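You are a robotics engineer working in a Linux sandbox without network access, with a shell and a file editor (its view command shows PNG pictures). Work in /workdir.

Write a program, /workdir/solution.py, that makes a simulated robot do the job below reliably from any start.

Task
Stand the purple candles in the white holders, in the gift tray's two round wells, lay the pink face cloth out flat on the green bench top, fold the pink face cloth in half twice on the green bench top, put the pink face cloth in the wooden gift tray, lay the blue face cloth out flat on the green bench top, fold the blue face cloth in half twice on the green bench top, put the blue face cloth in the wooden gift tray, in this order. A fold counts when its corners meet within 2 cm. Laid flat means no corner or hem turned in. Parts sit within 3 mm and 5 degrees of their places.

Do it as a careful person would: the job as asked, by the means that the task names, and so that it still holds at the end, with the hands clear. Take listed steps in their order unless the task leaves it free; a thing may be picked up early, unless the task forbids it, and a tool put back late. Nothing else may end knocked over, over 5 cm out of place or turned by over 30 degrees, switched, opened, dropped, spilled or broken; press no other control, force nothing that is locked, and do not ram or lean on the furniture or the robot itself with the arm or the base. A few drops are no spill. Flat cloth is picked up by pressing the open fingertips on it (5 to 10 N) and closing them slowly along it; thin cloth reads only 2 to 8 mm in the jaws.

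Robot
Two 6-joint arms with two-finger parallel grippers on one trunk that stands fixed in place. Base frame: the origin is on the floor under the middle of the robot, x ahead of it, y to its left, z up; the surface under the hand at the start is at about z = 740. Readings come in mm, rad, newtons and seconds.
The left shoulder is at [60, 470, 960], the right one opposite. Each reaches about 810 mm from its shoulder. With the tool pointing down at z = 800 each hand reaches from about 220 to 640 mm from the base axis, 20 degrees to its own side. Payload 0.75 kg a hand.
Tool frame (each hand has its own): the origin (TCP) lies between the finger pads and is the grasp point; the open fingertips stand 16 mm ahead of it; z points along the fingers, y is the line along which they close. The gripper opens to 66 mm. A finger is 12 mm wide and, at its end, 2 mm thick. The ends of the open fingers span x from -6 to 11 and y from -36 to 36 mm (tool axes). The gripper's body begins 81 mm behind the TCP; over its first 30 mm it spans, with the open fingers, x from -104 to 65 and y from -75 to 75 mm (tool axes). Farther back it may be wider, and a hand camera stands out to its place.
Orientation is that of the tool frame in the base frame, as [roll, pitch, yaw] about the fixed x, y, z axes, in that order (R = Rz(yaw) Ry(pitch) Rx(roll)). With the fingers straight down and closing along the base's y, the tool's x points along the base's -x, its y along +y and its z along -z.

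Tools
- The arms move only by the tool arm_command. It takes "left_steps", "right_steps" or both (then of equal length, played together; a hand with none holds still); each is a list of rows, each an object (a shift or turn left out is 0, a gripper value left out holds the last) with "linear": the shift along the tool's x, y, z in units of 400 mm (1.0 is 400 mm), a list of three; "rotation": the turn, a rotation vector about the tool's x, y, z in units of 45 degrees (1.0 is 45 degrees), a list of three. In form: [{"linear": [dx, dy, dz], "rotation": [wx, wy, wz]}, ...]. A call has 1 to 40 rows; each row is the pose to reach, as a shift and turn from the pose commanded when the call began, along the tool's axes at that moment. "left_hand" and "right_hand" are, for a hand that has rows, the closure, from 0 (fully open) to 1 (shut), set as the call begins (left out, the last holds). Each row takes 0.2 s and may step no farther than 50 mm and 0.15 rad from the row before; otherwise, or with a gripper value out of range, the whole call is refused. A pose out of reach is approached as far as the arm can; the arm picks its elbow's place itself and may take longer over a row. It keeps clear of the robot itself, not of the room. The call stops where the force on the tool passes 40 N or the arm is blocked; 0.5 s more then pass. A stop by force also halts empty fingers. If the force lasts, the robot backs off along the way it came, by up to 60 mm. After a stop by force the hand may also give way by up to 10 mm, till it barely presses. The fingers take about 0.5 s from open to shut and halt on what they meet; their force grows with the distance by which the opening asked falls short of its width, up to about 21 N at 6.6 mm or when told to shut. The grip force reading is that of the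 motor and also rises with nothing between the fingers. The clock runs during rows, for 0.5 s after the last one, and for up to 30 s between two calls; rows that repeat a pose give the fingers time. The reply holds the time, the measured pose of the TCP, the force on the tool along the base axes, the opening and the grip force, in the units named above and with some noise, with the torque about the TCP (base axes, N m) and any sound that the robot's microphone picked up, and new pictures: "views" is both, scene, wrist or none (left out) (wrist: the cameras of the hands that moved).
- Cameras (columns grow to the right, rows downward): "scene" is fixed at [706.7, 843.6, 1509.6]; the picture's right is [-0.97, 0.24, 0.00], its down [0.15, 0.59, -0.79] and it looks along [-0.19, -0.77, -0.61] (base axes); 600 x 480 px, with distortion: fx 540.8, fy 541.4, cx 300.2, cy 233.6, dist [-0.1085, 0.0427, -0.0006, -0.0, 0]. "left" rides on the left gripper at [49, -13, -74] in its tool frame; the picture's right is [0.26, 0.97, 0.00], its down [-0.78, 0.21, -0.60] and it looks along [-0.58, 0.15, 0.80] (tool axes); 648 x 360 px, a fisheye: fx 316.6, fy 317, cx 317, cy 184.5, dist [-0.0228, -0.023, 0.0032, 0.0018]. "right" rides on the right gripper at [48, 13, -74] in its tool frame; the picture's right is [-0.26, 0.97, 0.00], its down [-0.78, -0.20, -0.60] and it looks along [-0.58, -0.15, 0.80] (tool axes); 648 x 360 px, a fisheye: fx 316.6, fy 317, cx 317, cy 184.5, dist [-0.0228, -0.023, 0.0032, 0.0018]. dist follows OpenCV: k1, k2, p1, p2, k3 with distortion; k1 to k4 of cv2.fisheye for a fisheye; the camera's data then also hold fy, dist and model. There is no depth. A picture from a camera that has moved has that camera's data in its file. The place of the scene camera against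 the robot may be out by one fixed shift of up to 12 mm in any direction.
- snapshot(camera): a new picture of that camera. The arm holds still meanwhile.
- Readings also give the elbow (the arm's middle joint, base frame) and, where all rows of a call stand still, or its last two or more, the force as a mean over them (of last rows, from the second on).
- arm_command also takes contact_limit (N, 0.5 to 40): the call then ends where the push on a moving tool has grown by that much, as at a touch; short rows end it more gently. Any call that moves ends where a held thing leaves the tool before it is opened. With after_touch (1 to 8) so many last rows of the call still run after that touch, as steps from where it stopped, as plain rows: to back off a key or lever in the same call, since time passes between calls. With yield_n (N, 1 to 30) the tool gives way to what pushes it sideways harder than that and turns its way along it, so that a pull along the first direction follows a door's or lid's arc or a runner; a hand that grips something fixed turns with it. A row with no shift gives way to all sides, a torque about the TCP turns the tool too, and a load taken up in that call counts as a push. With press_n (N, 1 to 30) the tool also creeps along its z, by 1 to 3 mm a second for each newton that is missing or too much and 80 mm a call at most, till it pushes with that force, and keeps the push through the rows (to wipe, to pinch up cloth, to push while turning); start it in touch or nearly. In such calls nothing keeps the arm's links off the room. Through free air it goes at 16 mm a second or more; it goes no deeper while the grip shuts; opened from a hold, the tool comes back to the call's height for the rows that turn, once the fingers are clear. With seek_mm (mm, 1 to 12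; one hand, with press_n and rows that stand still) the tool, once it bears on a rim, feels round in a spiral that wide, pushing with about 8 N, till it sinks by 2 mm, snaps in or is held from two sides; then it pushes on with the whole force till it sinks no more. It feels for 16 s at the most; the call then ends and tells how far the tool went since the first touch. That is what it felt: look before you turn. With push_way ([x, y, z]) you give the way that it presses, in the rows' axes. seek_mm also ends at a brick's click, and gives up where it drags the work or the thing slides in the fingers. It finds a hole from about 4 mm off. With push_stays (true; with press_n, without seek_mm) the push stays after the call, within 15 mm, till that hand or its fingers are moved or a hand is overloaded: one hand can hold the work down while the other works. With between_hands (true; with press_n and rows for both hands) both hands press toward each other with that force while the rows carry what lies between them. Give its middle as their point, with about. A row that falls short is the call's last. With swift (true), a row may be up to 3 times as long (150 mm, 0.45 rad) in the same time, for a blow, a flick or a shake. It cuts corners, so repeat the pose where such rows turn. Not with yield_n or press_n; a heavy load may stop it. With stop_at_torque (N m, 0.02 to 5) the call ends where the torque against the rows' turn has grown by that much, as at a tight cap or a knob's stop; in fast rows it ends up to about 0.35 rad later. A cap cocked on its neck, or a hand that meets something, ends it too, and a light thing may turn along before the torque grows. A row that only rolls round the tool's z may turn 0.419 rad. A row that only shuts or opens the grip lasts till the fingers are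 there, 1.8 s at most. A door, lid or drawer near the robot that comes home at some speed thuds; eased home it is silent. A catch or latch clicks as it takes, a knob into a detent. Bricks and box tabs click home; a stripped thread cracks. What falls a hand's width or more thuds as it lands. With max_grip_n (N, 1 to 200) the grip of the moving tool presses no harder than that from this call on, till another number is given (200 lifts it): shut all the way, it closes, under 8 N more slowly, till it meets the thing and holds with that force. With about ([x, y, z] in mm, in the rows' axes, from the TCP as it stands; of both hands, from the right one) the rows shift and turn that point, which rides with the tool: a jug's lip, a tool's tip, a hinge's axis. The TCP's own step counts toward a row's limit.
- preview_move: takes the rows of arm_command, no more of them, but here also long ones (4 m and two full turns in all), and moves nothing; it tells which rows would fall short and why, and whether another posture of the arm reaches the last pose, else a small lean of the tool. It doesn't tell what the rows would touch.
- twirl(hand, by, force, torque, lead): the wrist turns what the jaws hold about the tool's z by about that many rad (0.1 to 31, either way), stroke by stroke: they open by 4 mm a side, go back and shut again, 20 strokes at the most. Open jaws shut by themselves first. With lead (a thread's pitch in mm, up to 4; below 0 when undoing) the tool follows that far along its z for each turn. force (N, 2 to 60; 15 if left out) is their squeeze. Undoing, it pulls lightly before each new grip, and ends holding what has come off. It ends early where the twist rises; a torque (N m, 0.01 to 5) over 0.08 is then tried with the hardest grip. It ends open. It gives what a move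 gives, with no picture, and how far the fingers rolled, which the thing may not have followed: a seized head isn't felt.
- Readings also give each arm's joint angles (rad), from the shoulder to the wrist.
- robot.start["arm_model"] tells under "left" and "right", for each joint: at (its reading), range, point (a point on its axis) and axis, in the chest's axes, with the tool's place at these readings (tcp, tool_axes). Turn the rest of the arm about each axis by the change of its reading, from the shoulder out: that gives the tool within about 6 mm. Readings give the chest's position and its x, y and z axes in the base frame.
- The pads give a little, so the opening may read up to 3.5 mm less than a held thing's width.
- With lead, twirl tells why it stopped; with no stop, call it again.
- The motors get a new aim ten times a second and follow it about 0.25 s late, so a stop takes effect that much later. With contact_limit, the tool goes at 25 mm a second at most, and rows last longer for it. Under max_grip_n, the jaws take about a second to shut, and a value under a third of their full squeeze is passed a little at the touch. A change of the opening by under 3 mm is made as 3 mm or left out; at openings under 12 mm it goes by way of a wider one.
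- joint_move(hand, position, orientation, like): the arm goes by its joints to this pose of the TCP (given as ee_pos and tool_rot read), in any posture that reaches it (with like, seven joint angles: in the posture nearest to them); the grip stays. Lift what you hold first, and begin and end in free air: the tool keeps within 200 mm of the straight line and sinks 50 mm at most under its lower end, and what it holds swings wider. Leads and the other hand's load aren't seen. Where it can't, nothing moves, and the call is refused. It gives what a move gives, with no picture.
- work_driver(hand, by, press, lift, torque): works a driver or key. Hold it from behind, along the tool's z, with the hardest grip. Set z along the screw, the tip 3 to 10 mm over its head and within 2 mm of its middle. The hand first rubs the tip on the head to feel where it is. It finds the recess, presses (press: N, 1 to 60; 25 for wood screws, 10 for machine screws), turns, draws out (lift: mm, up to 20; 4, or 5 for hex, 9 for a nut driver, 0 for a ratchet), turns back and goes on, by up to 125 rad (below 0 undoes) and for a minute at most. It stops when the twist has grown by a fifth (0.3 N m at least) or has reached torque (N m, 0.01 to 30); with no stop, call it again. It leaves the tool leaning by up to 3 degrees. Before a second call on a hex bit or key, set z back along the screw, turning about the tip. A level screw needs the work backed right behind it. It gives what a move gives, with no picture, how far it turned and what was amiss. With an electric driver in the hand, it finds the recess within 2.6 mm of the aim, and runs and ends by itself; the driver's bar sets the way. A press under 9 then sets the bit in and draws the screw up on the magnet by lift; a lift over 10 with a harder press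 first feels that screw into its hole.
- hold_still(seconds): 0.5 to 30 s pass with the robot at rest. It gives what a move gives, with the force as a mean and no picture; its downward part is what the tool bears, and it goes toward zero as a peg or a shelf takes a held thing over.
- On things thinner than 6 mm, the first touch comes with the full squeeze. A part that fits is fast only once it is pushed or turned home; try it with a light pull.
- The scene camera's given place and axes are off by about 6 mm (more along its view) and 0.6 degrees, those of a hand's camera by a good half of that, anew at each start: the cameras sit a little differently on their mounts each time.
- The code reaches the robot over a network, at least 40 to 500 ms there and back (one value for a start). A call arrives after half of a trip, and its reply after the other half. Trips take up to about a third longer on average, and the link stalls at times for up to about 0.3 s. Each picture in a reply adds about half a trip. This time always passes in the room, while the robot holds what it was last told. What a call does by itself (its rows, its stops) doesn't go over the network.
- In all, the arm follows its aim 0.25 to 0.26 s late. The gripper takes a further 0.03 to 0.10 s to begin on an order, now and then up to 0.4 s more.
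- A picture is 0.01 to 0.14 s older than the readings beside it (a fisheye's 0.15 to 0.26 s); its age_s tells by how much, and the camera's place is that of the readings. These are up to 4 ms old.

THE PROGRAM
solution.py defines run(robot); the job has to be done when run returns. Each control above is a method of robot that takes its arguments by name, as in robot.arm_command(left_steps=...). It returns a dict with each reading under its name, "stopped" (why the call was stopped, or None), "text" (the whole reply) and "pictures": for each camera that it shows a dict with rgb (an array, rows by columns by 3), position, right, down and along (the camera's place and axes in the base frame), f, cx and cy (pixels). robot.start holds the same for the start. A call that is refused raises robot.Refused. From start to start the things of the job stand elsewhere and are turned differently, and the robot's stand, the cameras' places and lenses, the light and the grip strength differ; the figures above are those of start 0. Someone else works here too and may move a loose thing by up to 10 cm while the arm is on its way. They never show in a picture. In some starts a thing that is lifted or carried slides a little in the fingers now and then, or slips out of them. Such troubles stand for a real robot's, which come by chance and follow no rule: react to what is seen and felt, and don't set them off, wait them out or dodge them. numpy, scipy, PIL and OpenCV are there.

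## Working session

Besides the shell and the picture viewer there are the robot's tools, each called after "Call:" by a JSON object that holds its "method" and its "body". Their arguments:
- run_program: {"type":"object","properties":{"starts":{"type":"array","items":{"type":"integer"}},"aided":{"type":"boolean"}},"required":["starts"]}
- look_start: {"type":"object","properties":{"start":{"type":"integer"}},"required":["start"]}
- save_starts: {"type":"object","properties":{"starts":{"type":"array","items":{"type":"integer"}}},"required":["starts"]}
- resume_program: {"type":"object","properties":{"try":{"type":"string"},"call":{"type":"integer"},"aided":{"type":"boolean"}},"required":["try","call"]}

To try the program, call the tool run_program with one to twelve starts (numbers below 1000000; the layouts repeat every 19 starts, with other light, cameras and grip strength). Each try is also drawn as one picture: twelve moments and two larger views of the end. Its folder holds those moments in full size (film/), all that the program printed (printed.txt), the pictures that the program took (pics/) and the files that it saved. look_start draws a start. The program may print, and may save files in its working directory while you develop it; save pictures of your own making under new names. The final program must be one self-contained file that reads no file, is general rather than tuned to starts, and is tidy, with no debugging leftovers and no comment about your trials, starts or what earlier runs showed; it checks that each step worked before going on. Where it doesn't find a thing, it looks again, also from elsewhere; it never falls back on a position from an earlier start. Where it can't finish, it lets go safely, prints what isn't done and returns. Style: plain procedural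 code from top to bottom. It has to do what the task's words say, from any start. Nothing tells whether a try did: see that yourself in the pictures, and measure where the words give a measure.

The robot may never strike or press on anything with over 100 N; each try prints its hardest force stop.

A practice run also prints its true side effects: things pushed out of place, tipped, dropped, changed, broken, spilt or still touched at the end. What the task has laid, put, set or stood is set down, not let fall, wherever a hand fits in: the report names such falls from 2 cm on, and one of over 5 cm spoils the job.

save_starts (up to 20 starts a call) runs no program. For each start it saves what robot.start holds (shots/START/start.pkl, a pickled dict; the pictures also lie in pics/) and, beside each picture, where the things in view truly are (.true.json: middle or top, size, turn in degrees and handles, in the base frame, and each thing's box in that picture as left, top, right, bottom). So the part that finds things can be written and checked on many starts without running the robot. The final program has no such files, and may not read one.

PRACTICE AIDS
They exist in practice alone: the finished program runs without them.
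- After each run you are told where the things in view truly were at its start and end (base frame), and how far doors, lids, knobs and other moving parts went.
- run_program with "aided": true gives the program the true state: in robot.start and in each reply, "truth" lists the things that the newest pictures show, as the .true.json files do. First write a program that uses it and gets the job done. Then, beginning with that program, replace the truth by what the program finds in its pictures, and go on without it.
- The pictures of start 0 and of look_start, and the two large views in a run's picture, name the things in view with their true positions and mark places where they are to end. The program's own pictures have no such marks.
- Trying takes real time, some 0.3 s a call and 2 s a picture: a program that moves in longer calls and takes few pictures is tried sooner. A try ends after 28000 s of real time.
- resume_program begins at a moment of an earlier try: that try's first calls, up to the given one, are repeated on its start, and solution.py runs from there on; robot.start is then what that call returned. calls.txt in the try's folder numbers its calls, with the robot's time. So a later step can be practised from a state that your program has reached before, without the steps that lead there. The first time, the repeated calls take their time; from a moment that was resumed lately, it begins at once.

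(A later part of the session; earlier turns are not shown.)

```bash
cd /workdir; cat src/p0_head.py src/p1_motion.py
```

```text
"""Pack the gift tray: stand the candles in their holders in the wells, then flatten, fold and pack both face cloths.

Lengths are in mm and angles in rad. A pose is [x, y, z, yaw, lean_x, lean_y]: the TCP, the turn about the vertical
(0: the fingers close along y and the camera looks along x) and the lean of the fingers away from straight down.
"""
import itertools

import cv2
import numpy as np
from scipy.ndimage import maximum_filter1d
from scipy.optimize import least_squares
from scipy.spatial.transform import Rotation

HANDS = ('left', 'right')
SIDE = {'left': 1.0, 'right': -1.0}
TABLE = 740.0
UP = np.array([0.0, 0.0, 1.0])
FINGERTIP = np.array([3.0, 0.0, 16.0])   # middle between the fingertips, tool frame
OPEN = 66.0
WRIST_TO_TCP = 200.0
PLAY = np.array([3.3, 11.5, 0.0, 8.0, 3.0, 3.5, 3.0]) / 1000   # how far a joint's aim must lead it against friction
ARM_DOUBT = np.array([0.016, 0.008, 0.001, 0.01, 0.05, 0.03, 0.05, 5.0, 3.0, 1.5])   # how far joints and shoulder may be off
FOLDED_ARM = np.array([0.3, 0.25, 0.0, 1.9, 0.0, 1.0, 0.0])   # joint angles at which the TCP's place is read truest
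ARM, REACH = 605.0, 585.0                # shoulder to wrist: stretched out, and with a reserve
LOWEST_UPPER_ARM = 0.19
STAND_FRONT = 170.0
HULL = np.array([[x, y * sign, z] for sign in (-1, 1) for x, y, z in   # outermost points of a hand, tool frame
                 [(85, 25, -85), (80, 25, -115), (-104, 25, -90), (0, 75, -85), (35, 35, -200), (-35, 35, -200)]], float)

BENCH_HALF = np.array([350.0, 425.0])
TRAY_HALF = np.array([200.0, 90.0])      # tray frame: x from the wells' end to the far end, z from the bench top
TRAY_WALL, TRAY_HEIGHT, TRAY_FLOOR = 7.0, 34.0, 5.0
BLOCK_END, BLOCK_HEIGHT = -130.0, 24.0
WELLS, WELL_RADIUS = np.array([[-165.2, -41.6], [-165.2, 41.6]]), 25.3
PARTS = {'holder': {'radius': 24.3, 'height': 48.0, 'grip': 25.0},
         'candle': {'radius': 19.3, 'height': 62.0, 'grip': 21.0}}
HOLDER_BORE, HOLDER_FLOOR = 20.3, 5.0

CLOTH, LAYER = 257.0, 5.5                # a face cloth's side and thickness
THIN = 3.6                               # a single layer reads less than this in the jaws
SPOTS = {'pink': 106.0, 'blue': -40.0}   # where along the tray each cloth is to lie
FAR_LOOK, NEAR_LOOK = (115.0, 0.0, 40), (45.0, 15.0, 16)   # distance back, distance past the place, how far to search
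MOVES = 20                               # the most moves spent on one cloth

BENCH_GREEN = np.array([-0.21, 0.0, -0.21])   # logarithms of its red, green and blue, against its green
HUES = {'pink': (-14, 30, 0.10), 'purple': (38, 85, 0.20), 'blue': (105, 165, 0.16),
        'green': (180, 255, 0.13), 'wood': (-85, -38, 0.12)}

rig = {}      # the robot and, for each hand, its readings and its calibration
world = {}    # what has been found on the bench


class GiveUp(Exception):
    """A step could not be finished."""


# ---------------------------------------------------------------- geometry

def turn(vector):
    return Rotation.from_rotvec(vector).as_matrix()


def rotation_vector(matrix):
    return Rotation.from_matrix(matrix).as_rotvec()


def heading(angle):
    return np.array([np.cos(angle), np.sin(angle)])


def bearing(vector):
    return np.arctan2(vector[1], vector[0])


def wrap(angle):
    return (angle + np.pi) % (2 * np.pi) - np.pi


def length(vector):
    return np.linalg.norm(vector, axis=-1)


def unit(vector):
    return vector / (np.linalg.norm(vector, axis=-1, keepdims=True) + 1e-9)


def turned(vector, angle):
    return turn(UP * angle)[:2, :2] @ vector


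def leaning(lean):
    return turn([lean[1], -lean[0], 0.0])


def tool_axes(pose):
    return leaning(pose[4:]) @ turn(UP * pose[3]) @ np.diag([-1.0, 1.0, -1.0])


def yaw_and_lean(axes):
    lean = unit(axes[:2, 2]) * np.arccos(np.clip(-axes[2, 2], -1.0, 1.0))
    return bearing(-(leaning(-lean) @ axes)[:, 0]), lean


def wrist_offset(hand, pose):
    return pose[:3] - WRIST_TO_TCP * tool_axes(pose)[:, 2] - rig[hand]['shoulder']


def in_reach(hand, pose):
    wrist = wrist_offset(hand, pose)
    upper_arm = np.arcsin(wrist[2] / length(wrist)) + np.arccos(min(1.0, length(wrist) / ARM))
    return length(wrist) <= REACH and upper_arm >= LOWEST_UPPER_ARM


def arm_bearing(hand, xy):
    return bearing(xy[:2] - rig[hand]['shoulder'][:2])


def pose_at(hand, tip, yaw, lean=(0.0, 0.0)):
    """The pose with the fingertips at tip; the yaw is taken within the wrist's range."""
    middle = arm_bearing(hand, np.asarray(tip, float))
    pose = np.r_[tip, middle + wrap(yaw - middle), lean]
    pose[:3] -= tool_axes(pose) @ FINGERTIP
    return pose


def rolled_pose(hand, tip, yaw, lean, roll):
    """A pose that leans forward about the closing line, and is then rolled (a lean vector) as a whole."""
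    return pose_at(hand, tip, *yaw_and_lean(leaning(roll) @ tool_axes(np.r_[tip, yaw, lean * heading(yaw)])))


def reaching(hand, tip, yaw, lean=(0.0, 0.0)):
    """The pose at this lean, or leaning as much farther away from the shoulder as the reach needs."""
    outward = heading(arm_bearing(hand, np.asarray(tip, float)))
    for angle in np.arange(0.0, 1.2, 0.035):
        pose = pose_at(hand, tip, yaw, lean + angle * outward)
        if in_reach(hand, pose):
            break
    return pose


def tip_of(pose):
    return pose[:3] + tool_axes(pose) @ FINGERTIP


def shifted(pose, shift):
    return pose + np.r_[shift, 0.0, 0.0, 0.0]


def backed(pose, distance):
    return shifted(pose, -distance * tool_axes(pose)[:, 2])


# ---------------------------------------------------------------- readings and moves

def jacobian(hand, angles):
    """The TCP's shift and turn for a turn of each joint."""
    model = rig[hand]['model']
    points, axes = np.array([*model['point'], model['tcp']], float), np.array(model['axis'], float)
    for joint, change in enumerate(angles - model['at']):
        rotation = turn(axes[joint] * change)
        points[joint:] = points[joint] + (points[joint:] - points[joint]) @ rotation.T
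        axes[joint:] = axes[joint:] @ rotation.T
    return np.vstack([np.cross(axes, points[-1] - points[:-1]).T, axes.T])


def misreading(hand, angles):
    """The shift and turn from the pose that is read at these joint angles to the true one."""
    return np.hstack([jacobian(hand, angles), np.eye(6, 3)]) @ rig[hand]['offsets'] + rig[hand]['nudge']


def update_pose(hand):
    """Turn a hand's readings into its true pose."""
    arm = rig[hand]
    error, middle = misreading(hand, arm['angles']), arm_bearing(hand, arm['read_at'])
    arm['axes'] = turn(error[3:]) @ arm['read_axes']
    yaw, lean = yaw_and_lean(arm['axes'])
    arm['pose'] = np.r_[arm['read_at'] + error[:3], middle + wrap(yaw - middle), lean]


def take_readings(reply):
    for hand in HANDS:
        if hand + '_ee_pos' in reply:
            arm = rig[hand]
            arm['read_at'] = np.array(reply[hand + '_ee_pos'], float)
            arm['read_axes'] = Rotation.from_euler('xyz', reply[hand + '_tool_rot']).as_matrix()
            arm['angles'], arm['width'] = np.array(reply[hand + '_joint angles']), reply[hand + '_width']
            update_pose(hand)
    return reply


def set_up(robot):
    rig.clear()
    world.clear()
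    rig.update(robot=robot, scene_shift=np.zeros(3), scene_turn=np.eye(3), cast={})
    for hand in HANDS:
        model = robot.start['arm_model'][hand]
        rig[hand] = {'model': model, 'shoulder': np.add(robot.start['chest position'], model['point'][1]),
                     'offsets': np.zeros(10), 'nudge': np.zeros(6), 'mount': np.zeros(3), 'lead': np.zeros(7)}
    take_readings(robot.hold_still(seconds=0.5))
    for hand in HANDS:
        rig[hand]['sent_axes'] = rig[hand]['read_axes']


def rows_through(hand, poses):
    """The rows that take the hand through true poses, with the aims leading the joints the way they turn."""
    arm, rows = rig[hand], []
    angles, lead, wanted, sent = arm['angles'], arm['lead'], arm['lead'], arm['sent_axes']
    weight = np.array([1.0, 1.0, 1.0, 200.0, 200.0, 200.0])
    for before, pose in zip([arm['pose']] + poses, poses):
        rates = jacobian(hand, angles)
        step = np.r_[pose[:3] - before[:3], rotation_vector(tool_axes(pose) @ tool_axes(before).T)]
        change = np.linalg.lstsq(rates * weight[:, None], step * weight, rcond=0.02)[0]
        angles, wanted = angles + change, np.clip(wanted + 8.0 * change, -PLAY, PLAY)
        lead = lead + np.clip(wanted - lead, -PLAY, PLAY)
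        extra = rates @ (lead - arm['lead']) - misreading(hand, angles)
        axes = turn(extra[3:]) @ tool_axes(pose)
        rows.append({'linear': (sent.T @ (pose[:3] + extra[:3] - arm['read_at']) / 400.0).tolist(),
                     'rotation': (rotation_vector(sent.T @ axes @ arm['read_axes'].T @ sent) / (np.pi / 4)).tolist()})
    arm['lead'] = lead
    return rows


def send(rows, grip, options):
    """One arm_command; grip is the opening, for all hands that have rows or by hand."""
    for hand in rows:
        options[hand + '_steps'] = rows[hand]
        opening = grip.get(hand) if isinstance(grip, dict) else grip
        if opening is not None:
            options[hand + '_hand'] = float(np.clip(1.0 - opening / OPEN, 0.0, 1.0))
    reply = take_readings(rig['robot'].arm_command(**options))
    for hand in rows:
        arm = rig[hand]
        arm['sent_axes'] = arm['sent_axes'] @ turn(np.array(rows[hand][-1]['rotation']) * np.pi / 4)
        if 'measured' in (reply['stopped'] or '') or length(rotation_vector(arm['sent_axes'].T @ arm['read_axes'])) > 0.12:
            arm['sent_axes'], arm['lead'] = arm['read_axes'], np.zeros(7)
    return reply


def move(paths, speed=190.0, grip=None, rest=0, views=None, **options):
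    """Move hands together through lists of poses of equal length; speed (mm/s) may be given for each leg."""
    hands = list(paths)
    legs = np.array([[rig[hand]['pose']] + list(paths[hand]) for hand in hands]).transpose(1, 0, 2)
    speeds = np.broadcast_to(speed, len(legs) - 1)
    steps = []
    for start, end, leg_speed in zip(legs, legs[1:], speeds):
        swing = np.abs(end[:, 3] - start[:, 3]) + length(end[:, 4:] - start[:, 4:])
        count = int(np.ceil(max(length(end[:, :3] - start[:, :3]).max() / (0.2 * leg_speed), swing.max() / 0.12, 1)))
        steps += [start + (end - start) * k / count for k in range(1, count + 1)]
    steps += [steps[-1]] * max(rest, 2 - len(steps))
    for first in range(0, len(steps), 40):
        part = steps[first:first + 40]
        rows = {hand: rows_through(hand, [step[k] for step in part]) for k, hand in enumerate(hands)}
        last = {'views': views} if views and first + 40 >= len(steps) else {}
        reply = send(rows, grip, {**options, **last})
        if reply['stopped']:
            break
    return reply


def go(hand, *poses, **options):
    return move({hand: poses}, **options)


def stay(hands, rows=2, grip=None, **options):
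    """Keep the commanded poses while the fingers move or the tool presses."""
    still = [{'linear': [0.0, 0.0, 0.0], 'rotation': [0.0, 0.0, 0.0]}] * rows
    return send({hand: still for hand in hands}, grip, options)


def raised(hand, height):
    """The hand's present pose with the fingertips at least this high over the bench."""
    pose = rig[hand]['pose']
    tip = tip_of(pose)
    return pose if tip[2] >= TABLE + height else reaching(hand, at_height(tip[:2], height), pose[3], pose[4:])


def parking_pose(hand):
    """Turned in along the stand, where the arm hides nothing of the bench."""
    yaw = -1.25 * SIDE[hand]
    return pose_at(hand, at_height(rig[hand]['shoulder'][:2] + 200.0 * heading(yaw), 250.0), yaw)


def park(hands=HANDS, views=None):
    """Lift the hands and take them out of the scene camera's way."""
    def away():
        return [hand for hand in hands if length(rig[hand]['pose'][:3] - parking_pose(hand)[:3]) > 45.0]

    reply = move({hand: [raised(hand, 130.0), parking_pose(hand)] for hand in away() or hands[:1]}, views=views)
    for height in (130.0, 60.0):
        for hand in away():
            reply = go(hand, raised(hand, height), parking_pose(hand), views=views)
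    return reply
```

```bash
cd /workdir; cat src/p2_vision.py
```

```text
# ---------------------------------------------------------------- pictures

def picture(camera, reply=None):
    """A camera's picture (from the reply, else a new one) with its calibrated place and its colour maps."""
    if reply is None or camera not in (reply.get('pictures') or {}):
        reply = rig['robot'].snapshot(camera=camera)
    pic = dict(reply['pictures'][camera], camera=camera)
    pic['axes'] = np.array([pic['right'], pic['down'], pic['along']], float)
    pic['position'] = np.array(pic['position'], float)
    if camera == 'scene':
        pic['position'] += rig['scene_shift']
        pic['axes'] = pic['axes'] @ rig['scene_turn'].T
    else:
        arm = rig[camera]
        change = arm['axes'] @ arm['read_axes'].T
        pic['position'] = arm['pose'][:3] + change @ (pic['position'] - arm['read_at']) + arm['axes'] @ arm['mount']
        pic['axes'] = pic['axes'] @ change.T
    pic['log'] = np.log(cv2.GaussianBlur(np.asarray(pic['rgb'], np.float32), (0, 0), 0.8) + 8.0)
    pic['log'] -= rig['cast'].get(camera, 0.0)
    red, blue = pic['log'][..., 0] - pic['log'][..., 1], pic['log'][..., 2] - pic['log'][..., 1]
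    pic.update(red=red, blue=blue, hue=np.degrees(np.arctan2(blue, red)), chroma=np.hypot(red, blue),
               greenness=-(red + blue) / 2)
    dark = ((pic['log'].max(axis=2) < np.log(46.0)) & ((blue < 0.15) | (pic['chroma'] < 0.25))).astype(np.uint8)
    pic['dark'] = cv2.morphologyEx(dark, cv2.MORPH_OPEN, np.ones((7, 7), np.uint8)) > 0
    return pic


def colour(pic, name):
    low, high, chroma = HUES[name]
    in_hue = (pic['hue'] - low) % 360 < high - low
    return (in_hue & (pic['chroma'] > chroma) & (pic['log'].max(axis=2) > np.log(36.0))).astype(np.float32)


def balance_colours():
    """Take each camera's colour cast from how it shows the green bench top."""
    for camera in ('scene',) + HANDS:
        pic = picture(camera, rig['robot'].start)
        green = pic['log'][colour(pic, 'green') > 0]
        if len(green) > 5000:
            rig['cast'][camera] = (np.median(green - green[:, 1:2], axis=0) - BENCH_GREEN).astype(np.float32)


def project(pic, points):
    x, y, z = np.moveaxis((points - pic['position']) @ pic['axes'].T, -1, 0)
    k = pic['dist']
    if pic['model'] == 'fisheye':
        radius = np.hypot(x, y) + 1e-9
        angle = np.arctan2(radius, z)
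        scale = angle * np.polyval([k[3], k[2], k[1], k[0], 1.0], np.minimum(angle, 1.3) ** 2) / radius
        u, v = x * scale, y * scale
    else:
        x, y = x / np.maximum(z, 1.0), y / np.maximum(z, 1.0)
        square = x * x + y * y
        scale = np.polyval([k[4], k[1], k[0], 1.0], square)
        u = x * scale + 2 * k[2] * x * y + k[3] * (square + 2 * x * x)
        v = y * scale + 2 * k[3] * x * y + k[2] * (square + 2 * y * y)
    return np.stack([pic['cx'] + pic['f'] * u, pic['cy'] + pic['fy'] * v], axis=-1)


def sample(image, pixels, outside=0.0):
    pixels = pixels.astype(np.float32)
    return cv2.remap(np.asarray(image, np.float32), pixels[..., 0], pixels[..., 1], cv2.INTER_LINEAR,
                     borderValue=outside)


def grid(low, high, step):
    """Points of a plan of the bench: the first index runs along x, the second along y."""
    return np.stack(np.meshgrid(np.arange(low[0], high[0], step), np.arange(low[1], high[1], step), indexing='ij'), -1)


def at_height(xy, height):
    xy = np.asarray(xy, float)
    return np.concatenate([xy, np.full(xy.shape[:-1] + (1,), TABLE + height)], axis=-1)


def plan_view(pic, image, points, height, outside=0.0):
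    return sample(image, project(pic, at_height(points, height)), outside)


def biggest_patch(mask):
    count, labels, stats, _ = cv2.connectedComponentsWithStats(mask.astype(np.uint8))
    return labels == 1 + np.argmax(stats[1:, cv2.CC_STAT_AREA]) if count > 1 else np.zeros(mask.shape, bool)


# ---------------------------------------------------------------- fitting models to edges

def line_edges(start, end, count):
    points = np.linspace(start, end, 2 * count + 1)[1::2]
    return np.stack([points, points + unit(np.subtract(end, start))], axis=1)


def circle_edges(middle, radius, count, arc=(0.0, 2 * np.pi)):
    angles = np.linspace(*arc, count, endpoint=False)[:, None] + [0.0, 0.03]
    return np.add(middle, radius * np.stack([np.cos(angles), np.sin(angles), 0 * angles], axis=-1))


def displaced(points, motion, pivot):
    return pivot + (points - pivot) @ turn(motion[:3]).T + motion[3:]


def fit_edges(pic, edges, pivot, spread, widths, motion=np.zeros(6), hidden=None):
    """The rigid motion (turn about pivot, shift) that lays a model's edges on the picture's, and how many then fit."""
    blind = cv2.dilate((pic['dark'] if hidden is None else pic['dark'] | hidden).astype(np.uint8), np.ones((7, 7)))
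    index = np.arange(len(edges))
    for width in widths:
        pixels = project(pic, displaced(edges, motion, pivot))
        normals = unit(pixels[:, 1] - pixels[:, 0])[:, ::-1] * [-1.0, 1.0]
        offsets = np.arange(-width - 1.0, width + 1.1, 0.5)
        across = pixels[:, :1] + normals[:, None] * offsets[:, None]
        profile, offsets = np.exp(sample(pic['log'], across)), offsets[2:-2]
        profile /= profile.mean(axis=(1, 2), keepdims=True)
        unseen = sample(blind, across, 1.0)[:, 2:-2] > 0
        contrast = length(profile[:, 4:] - profile[:, :-4]) * ~unseen
        best = np.clip((contrast * np.exp(-0.5 * (offsets / width) ** 2)).argmax(axis=1), 1, len(offsets) - 2)
        before, peak, after = (contrast[index, best + k] for k in (-1, 0, 1))
        found = (peak > 0.1) & (peak >= np.maximum(before, after)) & ~unseen[:, len(offsets) // 2]
        offset = offsets[best] + 0.25 * (before - after) / np.minimum(before - 2 * peak + after, -1e-6)
        targets, normals = (pixels[:, 0] + normals * offset[:, None])[found], normals[found]

        def misses(trial):
            gaps = ((project(pic, displaced(edges[found, 0], trial, pivot)) - targets) * normals).sum(axis=1)
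            return np.r_[np.sign(gaps) * np.sqrt(2 * np.log1p((gaps / 0.7) ** 2)) * 0.5, trial / spread]

        result = least_squares(misses, motion, x_scale=spread, max_nfev=20)
        motion = result.x
    return motion, int((np.abs(result.fun[:-6]) < 0.6).sum())


# ---------------------------------------------------------------- the tray, the bench and the hands' calibration

def from_tray(points):
    """Tray frame to base frame."""
    x, y, yaw = world['tray']
    return np.asarray(points, float) @ turn(UP * yaw).T + [x, y, TABLE]


def to_tray(points):
    x, y, yaw = world['tray']
    return (np.asarray(points, float) - [x, y, TABLE]) @ turn(UP * yaw)


def tray_outline(pic):
    """Samples of the tray's outline as this camera sees it, and the outward directions there (tray frame)."""
    eye = to_tray(pic['position'])
    edges, outward = [], []
    for axis, sign in itertools.product((0, 1), (-1, 1)):
        out = np.eye(3)[axis] * sign
        along = np.eye(3)[1 - axis] * TRAY_HALF[1 - axis]
        top = BLOCK_HEIGHT if (axis, sign) == (0, -1) else TRAY_HEIGHT
        middle = out * TRAY_HALF[axis] + UP * (0.0 if eye @ out > TRAY_HALF[axis] else top)
        edges.append(line_edges(middle - along, middle + along, 30 if axis else 18))
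        outward += [out] * len(edges[-1])
    return np.concatenate(edges), np.array(outward)


def tray_edges(pic):
    (x, y), wall, top, block = TRAY_HALF, TRAY_WALL, TRAY_HEIGHT, BLOCK_HEIGHT
    edges = [tray_outline(pic)[0], line_edges([x - wall, wall - y, top], [x - wall, y - wall, top], 12),
             line_edges([BLOCK_END, wall - y, block], [BLOCK_END, y - wall, block], 14)]
    for sign in (-1, 1):
        edges.append(line_edges([-x, sign * (y - wall), top], [x - wall, sign * (y - wall), top], 30))
        if sign * to_tray(pic['position'])[1] > y:
            edges.append(line_edges([-x, sign * y, top], [x, sign * y, top], 30))
    for well, filled in zip(WELLS, world['filled']):
        if not filled:
            edges.append(circle_edges(np.r_[well, block], WELL_RADIUS, 36))
    return from_tray(np.concatenate(edges))


def align_tray(pic, pivot, spread, hidden=None):
    """The motion of the tray's model that fits the picture: first by its colour against the bench, then by edges."""
    outline, outward = tray_outline(pic)
    woodness = (colour(pic, 'wood') - colour(pic, 'green')) * (1.0 if hidden is None else ~hidden)
    random = np.random.default_rng(0)
    motion, scatter, fits = np.zeros(6), spread * 1.3, []
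    for margin in (20.0, 16.0, 12.0, 9.0, 7.0, 5.0, 4.0, 3.0, 3.0, 2.0, 2.0, 2.0):
        probes = from_tray(np.array([outline[:, 0] - outward * margin, outline[:, 0] + outward * margin]))
        trials = motion + random.normal(size=(400, 6)) * scatter
        pixels = project(pic, pivot + np.einsum('tij,spj->tspi', turn(trials[:, :3]), probes - pivot) + trials[:, None, None, 3:])
        smooth = cv2.GaussianBlur(woodness, (0, 0), 0.4 * margin)
        scores = (sample(smooth, pixels[:, 0]) - sample(smooth, pixels[:, 1])).sum(axis=1)
        best = trials[np.argsort(0.5 * ((trials / spread) ** 2).sum(axis=1) - scores)[:25]]
        motion, scatter = best.mean(axis=0), 0.4 * scatter + 0.6 * best.std(axis=0)
    for start in [motion, np.zeros(6), *best[:3]]:
        fits.append(fit_edges(pic, tray_edges(pic), pivot, spread, (5, 3, 2, 2), start, hidden))
    return max(fits, key=lambda fit: fit[1])


def find_bench(pic):
    """Find the green top in a scene picture and level the camera by its edges; False if it doesn't show."""
    points = grid((100.0, -900.0), (1200.0, 900.0), 3.0)
    green = (plan_view(pic, colour(pic, 'green'), points, 0.0) > 0.5).astype(np.uint8)
    green = biggest_patch(cv2.morphologyEx(green, cv2.MORPH_OPEN, np.ones((3, 3))))
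    if green.sum() < 15000:
        return False
    middle = at_height(np.percentile(points[green], [0.1, 99.9], axis=0).mean(axis=0), 0.0)
    corners = middle + np.array([[-1, -1, 0], [1, -1, 0], [1, 1, 0], [-1, 1, 0]]) * np.r_[BENCH_HALF, 0.0]
    edges = np.concatenate([line_edges(corners[k - 1], corners[k], 50) for k in range(4)])
    mask = dict(pic, log=cv2.GaussianBlur(colour(pic, 'green'), (0, 0), 1.0)[..., None] * np.ones(3), dark=pic['dark'] & False)
    motion, count = fit_edges(mask, edges, middle, np.array([0.012, 0.012, 0.03, 30.0, 30.0, 20.0]), (20, 12, 7, 4, 3))
    dbg('bench', count, np.degrees(motion[:3]), motion[3:])
    if count < 60:
        return False
    levelling = turn(-motion[:3] * [1, 1, 0])
    rig['scene_turn'] = levelling @ rig['scene_turn']
    offset = pic['position'] - middle - motion[3:]
    rig['scene_shift'] = rig['scene_shift'] + UP * (TABLE + (levelling @ offset)[2] - pic['position'][2])
    world['bench'] = (pic['position'] - levelling @ offset)[:2] + [-BENCH_HALF, BENCH_HALF]
    return True


def find_tray(pic):
    """Find the tray in a scene picture; False if it doesn't show."""
    points = grid(*world['bench'], 3.0)
    wood = cv2.blur(plan_view(pic, colour(pic, 'wood'), points, TRAY_HEIGHT / 2), (5, 5)) > 0.3
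    wood = biggest_patch(cv2.morphologyEx(wood.astype(np.uint8), cv2.MORPH_OPEN, np.ones((21, 21))))
    known, guesses, fits = world.get('tray'), [], []
    if wood.sum() > 2000:
        middle, sides, angle = cv2.minAreaRect(points[wood].astype(np.float32))
        yaw = np.radians(angle) + (np.pi / 2 if sides[1] > sides[0] else 0.0)
        guesses = [np.r_[middle, wrap(yaw + end)] for end in (0.0, np.pi)]
    if known is not None:
        guesses = [known] + [guess for guess in guesses if np.cos(guess[2] - known[2]) > 0.0]
    for guess in guesses:
        world['tray'] = guess
        motion, count = align_tray(pic, at_height(guess[:2], 0.0), np.array([0.003, 0.003, 0.03, 8.0, 8.0, 0.5]))
        fits.append((count, guess + motion[[3, 4, 2]]))
    count, found = max(fits, key=lambda fit: fit[0], default=(0, None))
    world['tray'] = found if count > 90 else known
    dbg('tray', [f[0] for f in fits], found)
    return count > 90


def on_bench(xy, margin):
    low, high = world['bench']
    return np.all((xy > low + margin) & (xy < high - margin), axis=-1)


def calibrate_mount(hand, pic):
    """Correct the camera's place on the hand by where the tips of the open fingers show."""
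    arm, step = rig[hand], 0.25
    outline = grid((-10.0, -8.0), (16.1, 12.1), step)
    x, y = outline[..., 0], outline[..., 1]
    finger = ((y > 0) & (x < 8.0 - 0.33 * y) & (y > -0.45 * (2.0 + x))).astype(np.float32)
    tips = []
    for sign in (-1, 1):
        window = (grid((-18.0, -16.0), (24.1, 20.1), step) + [0.0, OPEN / 2]) * [1, sign]
        points = np.concatenate([window, np.full(window.shape[:2] + (1,), FINGERTIP[2])], axis=-1)
        seen = sample(pic['log'].max(axis=2) < np.log(62.0), project(pic, arm['pose'][:3] + points @ arm['axes'].T))
        _, quality, _, (column, row) = cv2.minMaxLoc(cv2.matchTemplate(seen, finger, cv2.TM_CCOEFF_NORMED))
        if quality < 0.8:
            return False
        tips.append([row * step - 8.0, sign * (OPEN / 2 + column * step - 8.0), FINGERTIP[2]])
    eye = arm['axes'].T @ (pic['position'] - arm['pose'][:3])
    scale = OPEN / (tips[1][1] - tips[0][1])
    arm['mount'] = arm['mount'] + UP * FINGERTIP[2] - (np.mean(tips, axis=0) - eye) * scale - eye
    return True


def nudge_hand(hand, motion):
    """Take a motion of the tray's model about the TCP as an error of the hand's pose where it now is."""
    rig[hand]['nudge'] = rig[hand]['nudge'] - np.r_[turn(-motion[:3]) @ motion[3:], motion[:3]]
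    update_pose(hand)


def forget_nudges():
    for hand in HANDS:
        rig[hand]['nudge'] = np.zeros(6)
        update_pose(hand)


def sightlines(hand, reply):
    """A hand's readings with its camera's lines of sight to the tray's edges (tool frame)."""
    arm, pic = rig[hand], picture(hand, reply)
    points = tray_edges(pic)[::4, 0]
    points = points[sample(np.ones(pic['dark'].shape), project(pic, points)[None])[0] > 0.5]
    return dict(arm, hand=hand, points=points, rays=unit(points - pic['position']) @ arm['axes'],
                eye=(pic['position'] - arm['pose'][:3]) @ arm['axes'])


def calibrate_arms(views):
    """Find the offsets of both arms and the shift of the scene camera with which all views of the tray agree."""
    doubts = np.r_[ARM_DOUBT, ARM_DOUBT, 10.0, 10.0, 0.01]

    def misses(values):
        rig['left']['offsets'], rig['right']['offsets'] = values[:10], values[10:20]
        gaps = [values / doubts] + [misreading(hand, FOLDED_ARM)[:3] / 2.0 for hand in HANDS]
        for view in views:
            error = misreading(view['hand'], view['angles'])
            axes = turn(error[3:]) @ view['read_axes']
            to_points = view['points'] + values[20:] - (view['read_at'] + error[:3] + axes @ view['eye'])
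            gaps.append(np.cross(to_points, view['rays'] @ axes.T).ravel() * np.sqrt(8.0 / len(to_points)))
        return np.concatenate(gaps)

    forget_nudges()
    values = least_squares(misses, np.zeros(len(doubts)), x_scale=doubts).x
    dbg('calibrated', np.degrees(values[:7]), values[7:10], np.degrees(values[10:17]), values[17:], 'cost %.1f' % (misses(values) ** 2).sum())
    for hand, offsets in zip(HANDS, values[:20].reshape(2, 10)):
        rig[hand]['offsets'] = offsets
        update_pose(hand)
    rig['scene_shift'] = rig['scene_shift'] + values[20:]
    world['tray'], world['bench'] = world['tray'] + values[20:] * [1, 1, 0], world['bench'] + values[20:22]


# ---------------------------------------------------------------- holders and candles

def ring_mean(image, inner, outer, step):
    reach = int(np.ceil(outer / step))
    radius = length(grid((-reach, -reach), (reach + 1, reach + 1), 1.0)) * step
    kernel = ((radius >= inner) & (radius <= outer)).astype(np.float32)
    return cv2.filter2D(image, -1, kernel / kernel.sum())


def part_scores(pic, kind, points, step, foot=0.0):
    """For each point of a plan, how much the picture looks like an upright part standing there (0 to 1)."""
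    radius, height = PARTS[kind]['radius'], PARTS[kind]['height']
    if kind == 'candle':
        top, middle, low = (plan_view(pic, colour(pic, 'purple'), points, foot + height * k) for k in (1.0, 0.65, 0.3))
        body = np.minimum.reduce([ring_mean(view, 0.0, radius - 2.0, step) for view in (top, middle, low)])
        return body - 0.4 * ring_mean(top, radius + 1.0, radius + 6.0, step)
    grey = ((pic['greenness'] < 0.12) & (pic['chroma'] < 0.33) & ~pic['dark']).astype(np.float32)
    grey, light = (plan_view(pic, image, points, foot + height) for image in (grey, pic['log'].min(axis=2)))
    rim = ring_mean(light, HOLDER_BORE + 0.5, radius - 0.5, step)
    contrast = np.minimum(rim - ring_mean(light, 13.0, HOLDER_BORE - 2.0, step),
                          rim - ring_mean(light, radius + 2.0, radius + 7.0, step))
    return ring_mean(grey, 0.0, radius, step) * np.tanh(np.maximum(contrast, 0.0) / 0.3)


def find_parts(pic, kind, low, high, step=2.0):
    """Places of up to two upright parts that stand on the bench within a rectangle, the clearest first."""
    points = grid(np.subtract(low, 35.0), np.add(high, 35.0), step)
    in_tray = np.all(np.abs(to_tray(at_height(points, 0.0))[..., :2]) < TRAY_HALF + 8.0, axis=-1)
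    inside = np.all((points >= low) & (points <= high), axis=-1) & on_bench(points, -15.0) & ~in_tray
    scores, places = part_scores(pic, kind, points, step) * inside, []
    while len(places) < 2 and scores.max() > 0.4:
        places.append(points.reshape(-1, 2)[scores.argmax()])
        dbg('quiet', kind, places[-1], scores.max())
        scores = scores * (length(points - places[-1]) > 36.0)
    return places


def part_edges(kind, top, axis, eye):
    """The edges of a part, seen from eye, whose top face has its middle at top."""
    radius, height = PARTS[kind]['radius'], PARTS[kind]['height']
    frame = turn(np.cross(UP, axis))
    view = frame.T @ (eye - top)
    facing, half = bearing(view), np.arccos(min(1.0, radius / length(view[:2])))
    if kind == 'holder':
        edges = [circle_edges(-0.5 * UP, radius - 0.2, 48), circle_edges(-0.7 * UP, HOLDER_BORE, 48)]
    else:
        edges = [circle_edges(0.0 * UP, radius - 1.4, 24, (facing - 1.1, facing + 1.1)),
                 circle_edges(-1.2 * UP, radius, 40, (facing + 1.5, facing + 2 * np.pi - 1.5))]
    if half > 0.5:
        edges.append(circle_edges((2.5 - height) * UP, radius - 0.5, 16, (facing - 0.8 * half, facing + 0.8 * half)))
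        for sign in (-1, 1):
            side = np.r_[radius * heading(facing + sign * half), 0.0]
            edges.append(line_edges(side - 8.0 * UP, side + (6.0 - height) * UP, 8))
    return top + np.concatenate(edges) @ frame.T


def fit_part(pic, kind, top, axis, spread):
    """Refine the middle of a part's top face and its axis; also gives how many edge points fit."""
    for widths in ((10, 6, 4), (3, 2, 2)):
        motion, count = fit_edges(pic, part_edges(kind, top, axis, pic['position']), top, spread, widths)
        top, axis = top + motion[3:], turn(motion[:3]) @ axis
    return top, axis, count
```

```bash
cd /workdir; cat src/p3_parts.py
```

```text
# ---------------------------------------------------------------- getting to know the bench

def look_at_tray(hand, poses):
    """The hand's lines of sight to the tray from the first of the poses at which its picture shows the tray well."""
    for pose in poses:
        reply = go(hand, raised(hand, 130.0), pose, grip=OPEN, rest=2, views='wrist')
        calibrate_mount(hand, picture(hand, reply))
        motion, count = align_tray(picture(hand, reply), rig[hand]['pose'][:3], np.array([0.06, 0.06, 0.08, 12.0, 12.0, 5.0]))
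        dbg('look_at_tray', hand, count, np.degrees(motion[:3]), motion[3:], rig[hand]['mount'])
        if count >= 80:
            nudge_hand(hand, motion)
            return sightlines(hand, reply)
    raise GiveUp('the %s camera does not find the tray' % hand)


def far_viewpoint(height):
    """A pose from which the left hand, which doesn't reach the tray, looks across to it."""
    outward = heading(arm_bearing('left', world['tray']))
    poses = (pose_at('left', at_height(world['tray'][:2] - back * outward, height), bearing(outward), 0.45 * outward)
             for back in range(260, 900, 20))
    return next(pose for pose in poses if in_reach('left', pose))


def over_tray(along, height):
    return pose_at('right', from_tray([along, 0.0, height]), world['tray'][2])


def survey():
    """Find the bench and the tray, and bring both hands and the scene camera into one frame."""
    world['filled'] = [None, None]
    balance_colours()
    for attempt in itertools.count():
        reply = park(views='scene')
        if find_bench(picture('scene', reply)) and find_tray(picture('scene', reply)):
            break
        if attempt == 2:
            raise GiveUp('the green bench or the tray is not in view')
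    world['eye'] = picture('scene', reply)['position']
    views = [look_at_tray('left', [far_viewpoint(height) for height in (190.0, 225.0, 260.0)])]
    park(['left'])
    views.append(look_at_tray('right', [over_tray(-200.0, 160.0), over_tray(-190.0, 195.0), over_tray(-180.0, 230.0)]))
    reply = go('right', over_tray(WELLS[0, 0], 75.0), speed=120.0, rest=2, views='wrist')
    if sight_on_tray('right', reply, []):
        views.append(sightlines('right', reply))
    calibrate_arms(views)


# ---------------------------------------------------------------- holders and candles

def look_for_parts():
    """The loose holders and candles, and everything on the bench that a hand or a carried part must clear."""
    forget_nudges()
    pic = picture('scene', park(views='scene'))
    find_tray(pic)
    world['parts'] = [(kind, place) for kind in PARTS for place in find_parts(pic, kind, *world['bench'])]
    points = grid(*world['bench'], 10.0)
    cloth = np.maximum(colour(pic, 'pink'), colour(pic, 'blue'))
    heaps = np.minimum(plan_view(pic, cloth, points, 5.0), plan_view(pic, cloth, points, 25.0)) > 0.5
    world['heaps'] = points[heaps & on_bench(points, 25.0)]
    dbg('parts', [(k, p) for k, p in world['parts']])


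def obstacles(apart_from):
    """Rows of x, y, radius and height for what stands on the bench, but for the part at the given place."""
    rows = [[*place, PARTS[kind]['radius'], PARTS[kind]['height'] + 7.0]
            for kind, place in world['parts'] if length(place - apart_from) > 30.0]
    rows += [[*place, 7.0, 50.0] for place in world['heaps']]
    rows += [[*place[:2], 2.0, TRAY_HEIGHT] for place in from_tray(at_height(
        grid(-TRAY_HALF, TRAY_HALF + 1.0, 20.0).reshape(-1, 2), 0.0))]
    rows += [[*from_tray(np.r_[well, 0.0])[:2], WELL_RADIUS, 56.0 if filled == 'holder' else 80.0]
             for well, filled in zip(WELLS, world['filled']) if filled]
    return np.array(rows)


def best_grasp(hand, place, others):
    """The yaw and the forward lean that reach a place with the most room for the fingers, and their cost."""
    best = (np.inf, 0.0, 0.0)
    for swing in np.arange(-1.6, 1.61, 0.2):
        yaw = arm_bearing(hand, place) + swing
        fingers = place + np.outer([-42.0, 42.0], heading(yaw + np.pi / 2))
        room = (length(fingers[:, None] - others[:, :2]) - others[:, 2]).min()
        for lean in np.arange(0.0, 0.95 if abs(swing) < 0.9 else 0.01, 0.05):
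            if all(in_reach(hand, pose_at(hand, at_height(place, h), yaw, lean * heading(yaw))) for h in (25.0, 110.0)):
                cost = 0.05 * abs(swing) + (0.5 + lean if lean else 0.0) + max(0.0, 25.0 - room) / 25.0
                best = min(best, (cost, yaw, lean))
                break
    return best


def holds(hand, kind):
    return abs(rig[hand]['width'] + 0.5 - 2 * PARTS[kind]['radius']) < 3.5


def see_held_part(hand, kind, pic, axis_spread):
    """Measure where the part sits in the fingers (tool frame)."""
    arm = rig[hand]
    spread = np.array([axis_spread, axis_spread, 1e-3, 3.0, 3.0, 3.0])
    top, axis = arm['pose'][:3] + arm['axes'] @ arm['top'], arm['axes'] @ arm['axis']
    fits = [fit_part(pic, kind, top, axis, spread)]
    if fits[0][2] < 40:
        slid = [fit_part(pic, kind, top - slide * axis, axis, spread) for slide in (-7.0, 7.0, 14.0, 21.0)]
        fits += [fit for fit in slid if fit[2] > max(33, fits[0][2] + 5)]
    top, axis, count = max(fits, key=lambda fit: fit[2])
    if count > 28:
        arm['top'], arm['axis'] = arm['axes'].T @ (top - arm['pose'][:3]), arm['axes'].T @ axis
    dbg('held', kind, count, len(fits), arm['top'], np.degrees(arm['axis'][:2]), 'top', top, np.degrees(axis[:2]))


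def pick_part(hand, kind, place, yaw, lean):
    """Close in on a part by the hand's camera, grip it near its top and lift it; False if it isn't held."""
    arm, part = rig[hand], PARTS[kind]

    def over(height):
        return pose_at(hand, at_height(place, height), yaw, lean * heading(yaw))

    go(hand, raised(hand, 115.0), over(115.0), grip=OPEN)
    for search in (45.0, 20.0, 20.0):
        pic = picture(hand, go(hand, over(92.0), speed=120.0, rest=2, views='wrist'))
        seen = find_parts(pic, kind, place - search, place + search, 1.0)
        if not seen:
            return False
        top, _, count = fit_part(pic, kind, at_height(seen[0], part['height']), UP, np.array([0.01, 0.01, 1e-3, 4, 4, 3]))
        dbg('pick', hand, kind, 'expected', place, 'seen', seen[0], top, count)
        place = top[:2]
        if not in_reach(hand, shifted(over(part['height']), np.r_[-12.0 * heading(arm_bearing(hand, place)), 0.0])):
            return False
        if length(place - tip_of(arm['pose'])[:2]) < 10.0:
            break
    height = top[2] - TABLE
    go(hand, over(height + 14.0), speed=100.0)
    go(hand, over(height - part['grip']), speed=80.0)
    if length(tip_of(arm['pose']) - at_height(place, height - part['grip'])) > 2.5:
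        go(hand, over(height - part['grip']))
    stay([hand], 3, grip=0.0)
    if not holds(hand, kind):
        stay([hand], 2, grip=OPEN)
        return False
    arm['top'] = arm['axes'].T @ (top - arm['pose'][:3]) * [1, 0, 1]
    arm['axis'] = unit(arm['axes'].T @ UP * [1, 0, 1])
    reply = go(hand, shifted(arm['pose'], UP * 22.0), speed=120.0, rest=1, views='wrist')
    if holds(hand, kind):
        see_held_part(hand, kind, picture(hand, reply), 0.02)
    return holds(hand, kind)


def pose_for_foot(hand, kind, foot, yaw):
    """The pose that has the held part upright with the middle of its foot at a point."""
    arm = rig[hand]
    pose = pose_at(hand, foot, yaw)
    axis = tool_axes(pose) @ arm['axis']
    pose[4:] = unit(axis[:2]) * np.arccos(min(1.0, axis[2]))
    pose[:3] = foot - tool_axes(pose) @ (arm['top'] - PARTS[kind]['height'] * arm['axis'])
    return pose


def foot_of(hand, kind):
    arm = rig[hand]
    return arm['pose'][:3] + arm['axes'] @ (arm['top'] - PARTS[kind]['height'] * arm['axis'])


def carry_part(hand, kind, goal, yaw):
    """Carry the held part over what lies in its way to a point."""
    start = foot_of(hand, kind)
    others = obstacles(start[:2])
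    gaps = length(np.linspace(start[:2], goal[:2], 30)[:, None] - others[:, :2]).min(axis=0) - others[:, 2]
    height = max(others[gaps < 55.0, 3].max(initial=0.0) + 16.0, 25.0, goal[2] - TABLE)
    go(hand, pose_for_foot(hand, kind, at_height(start[:2], height), rig[hand]['pose'][3]), speed=120.0)
    if holds(hand, kind):
        go(hand, pose_for_foot(hand, kind, at_height(goal[:2], height), yaw), speed=160.0)
    return holds(hand, kind)


def let_go_of_part(hand):
    stay([hand], 2, grip=OPEN)
    return go(hand, shifted(rig[hand]['pose'], UP * 55.0), speed=150.0, rest=2, views='wrist')


def set_part_down(hand, kind, place, yaw):
    if carry_part(hand, kind, at_height(place, 25.0), yaw):
        go(hand, pose_for_foot(hand, kind, at_height(place, 10.0), yaw), speed=100.0)
        go(hand, pose_for_foot(hand, kind, at_height(place, -9.0), yaw), speed=20.0, contact_limit=7.0)
        let_go_of_part(hand)


def free_place(hand, origin, lean):
    """A place with room around it that this hand reaches at its lean, and the right hand upright."""
    others, best = obstacles(origin), (-np.inf, None)
    for place in grid(*world['bench'], 15.0).reshape(-1, 2):
        yaw = arm_bearing(hand, place)
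        if (on_bench(place, 55.0) and in_reach('right', pose_at('right', at_height(place, 160.0), 0.0))
                and in_reach(hand, pose_at(hand, at_height(place, 130.0), yaw, lean * heading(yaw)))):
            room = (length(place - others[:, :2]) - others[:, 2]).min()
            best = max(best, (min(room, 75.0) - 0.02 * length(place - origin), place), key=lambda entry: entry[0])
    return best[1] if best[0] > 32.0 else None


def covered_by(pic, cylinders):
    """The pixels covered by upright cylinders, each given by its foot, radius and height."""
    mask = np.zeros(pic['dark'].shape, np.uint8)
    for foot, radius, height in cylinders:
        rings = np.concatenate([circle_edges(foot + UP * z, radius, 24)[:, 0] for z in (0.0, height)])
        cv2.fillConvexPoly(mask, cv2.convexHull(project(pic, rings).astype(np.int32)), 1)
    return mask > 0


def filled_wells():
    return [(from_tray(np.r_[well, BLOCK_HEIGHT]), WELL_RADIUS, 30.0 if filled == 'holder' else 50.0)
            for well, filled in zip(WELLS, world['filled']) if filled]


def sight_on_tray(hand, reply, cylinders):
    """Correct the hand's pose by the tray in its picture; False if the tray isn't where it was."""
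    pic, spread = picture(hand, reply), np.array([0.01, 0.01, 0.015, 5.0, 5.0, 2.5])
    motion, count = align_tray(pic, rig[hand]['pose'][:3], spread, covered_by(pic, cylinders + filled_wells()))
    dbg('quiet sight', count, np.degrees(motion[:3]), motion[3:])
    found = count >= 30 and length(motion[3:]) < 14.0
    if found:
        nudge_hand(hand, motion)
    return found


def sight_on_mouth(hand, kind, reply, mouth):
    """Measure the held part and the rim that it has to pass in one picture; None if the rim doesn't show."""
    see_held_part(hand, kind, picture(hand, reply), 0.015)
    held = [(foot_of(hand, kind), PARTS[kind]['radius'], PARTS[kind]['height'])]
    sight_on_tray(hand, reply, held)
    pic, held = picture(hand, reply), [(foot_of(hand, kind), PARTS[kind]['radius'] - 0.5, PARTS[kind]['height'])]
    radii = [WELL_RADIUS] if kind == 'holder' else [HOLDER_BORE, PARTS['holder']['radius'] - 0.2]
    edges = np.concatenate([circle_edges(mouth, radius, 140 // len(radii)) for radius in radii])
    fits = [fit_edges(pic, edges, mouth, np.array([1e-3, 1e-3, 1e-3, 2.0, 2.0, 1e-3]), widths, hidden=covered_by(pic, held))
            for widths in ((3, 2, 2), (9, 5, 3, 2))]
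    motion, count = max(fits, key=lambda fit: fit[1])
    dbg('mouth', [f[1] for f in fits], motion[3:], 'foot', foot_of(hand, kind) - mouth - motion[3:])
    return mouth + motion[3:] if count >= 14 else None


def seat_part(hand, kind, well):
    """Lower the held part into a well, or into the holder in it, till it is just over the floor there."""
    floor = TRAY_FLOOR if kind == 'holder' else TRAY_FLOOR + HOLDER_FLOOR
    rim = BLOCK_HEIGHT if kind == 'holder' else TRAY_FLOOR + PARTS['holder']['height']
    depth = min(rim - floor, PARTS[kind]['height'] - PARTS[kind]['grip'] - 2.0)
    mouth, yaw = from_tray(np.r_[well, rim]), world['tray'][2]

    def lower_to(gap, **options):
        return go(hand, pose_for_foot(hand, kind, mouth + UP * gap, yaw), **options)

    if not carry_part(hand, kind, mouth + UP * 22.0, yaw):
        return False
    for _ in range(4):
        sighted = False
        for gap in (16.0, 9.0):
            reply = lower_to(gap, speed=80.0, rest=2, views='wrist')
            if not holds(hand, kind):
                return False
            seen = sight_on_mouth(hand, kind, reply, mouth)
            if seen is not None:
                mouth, sighted = seen, True
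        if not sighted:
            return False
        for _ in range(4):
            lower_to(3.5)
            dbg('foot', foot_of(hand, kind) - mouth)
            if length((foot_of(hand, kind) - mouth)[:2]) < 1.1:
                break
        reply = lower_to(-7.0, speed=25.0, rest=1, contact_limit=6.0, views='wrist')
        see_held_part(hand, kind, picture(hand, reply), 0.04)
        dbg('in', foot_of(hand, kind) - mouth)
        if foot_of(hand, kind)[2] < mouth[2] - 3.5:
            lower_to(2.0 - depth, speed=50.0)
            dbg('down', foot_of(hand, kind) - mouth)
            if foot_of(hand, kind)[2] < mouth[2] + 9.0 - depth:
                return True
        go(hand, shifted(rig[hand]['pose'], UP * (mouth[2] + 22.0 - foot_of(hand, kind)[2])), speed=120.0)
    return False


def shows_seated(hand, kind, well, reply):
    """Whether the hand's picture shows the part upright at its full depth."""
    foot = from_tray(np.r_[well, TRAY_FLOOR if kind == 'holder' else TRAY_FLOOR + HOLDER_FLOOR])
    radius, height = PARTS[kind]['radius'], PARTS[kind]['height']
    sight_on_tray(hand, reply, [(foot + UP * 19.0, WELL_RADIUS, height - 19.0)])
    pic, top = picture(hand, reply), foot + UP * height
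    if kind == 'candle':
        rim = PARTS['holder']['height'] - HOLDER_FLOOR
        expected = covered_by(pic, [(foot + UP * rim, radius, height - rim)]) & ~pic['dark']
        seen = (colour(pic, 'purple') > 0) & covered_by(pic, [(foot + UP * rim, 1.6 * radius, height - 15.0)])
        dbg('seated', kind, (expected & seen).sum() / max(1, (expected | seen).sum()))
        return (expected & seen).sum() > 0.55 * (expected | seen).sum()
    motion, count = fit_edges(pic, part_edges(kind, top, UP, pic['position'])[:-32], top,
                              np.array([0.05, 0.05, 1e-3, 3.0, 3.0, 3.0]), (10, 6, 3, 2))
    dbg('seated', kind, count, np.degrees(motion[:3]), motion[3:])
    return count > 18 and length(motion[3:5]) < 7.0 and abs(motion[5]) < 9.0


def leave_seated(hand, kind, well):
    """Let go of the part; whether it is then seen in its place, from near or from higher up."""
    if shows_seated(hand, kind, well, let_go_of_part(hand)):
        return True
    return shows_seated(hand, kind, well, go(hand, shifted(rig[hand]['pose'], [-15.0, 0.0, 35.0]), rest=2, views='wrist'))


def stand_part(kind, index):
    """Bring a holder into a well, or a candle into the holder there."""
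    for _ in range(8):
        look_for_parts()
        places = [place for name, place in world['parts'] if name == kind]
        if not places:
            continue
        grasps = [(best_grasp(hand, place, obstacles(place)), hand, place) for hand in HANDS for place in places]
        (_, yaw, lean), hand, place = min(grasps, key=lambda entry: entry[0][0] + 0.5 * (entry[1] == 'left')
                                          + 1e-4 * length(entry[2] - world['tray'][:2]))
        direct = hand == 'right' and lean == 0.0
        if not direct:
            lean = max(lean, 0.25)
            stop = free_place(hand, place, lean)
        dbg('stand', kind, index, hand, place, yaw, lean)
        if not pick_part(hand, kind, place, yaw, lean):
            continue
        place = foot_of(hand, kind)[:2]
        if not direct:
            set_part_down(hand, kind, stop, arm_bearing(hand, stop))
        elif seat_part(hand, kind, WELLS[index]):
            if leave_seated(hand, kind, WELLS[index]):
                world['filled'][index] = kind
                return
        elif holds(hand, kind):
            set_part_down(hand, kind, place, yaw)
    raise GiveUp('a %s could not be stood in its place' % kind)


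def stand_candles():
    far_first = np.argsort([from_tray(np.r_[well, 0.0])[1] for well in WELLS])
    for kind in ('holder', 'candle'):
        for index in far_first:
            stand_part(kind, index)
    forget_nudges()
```

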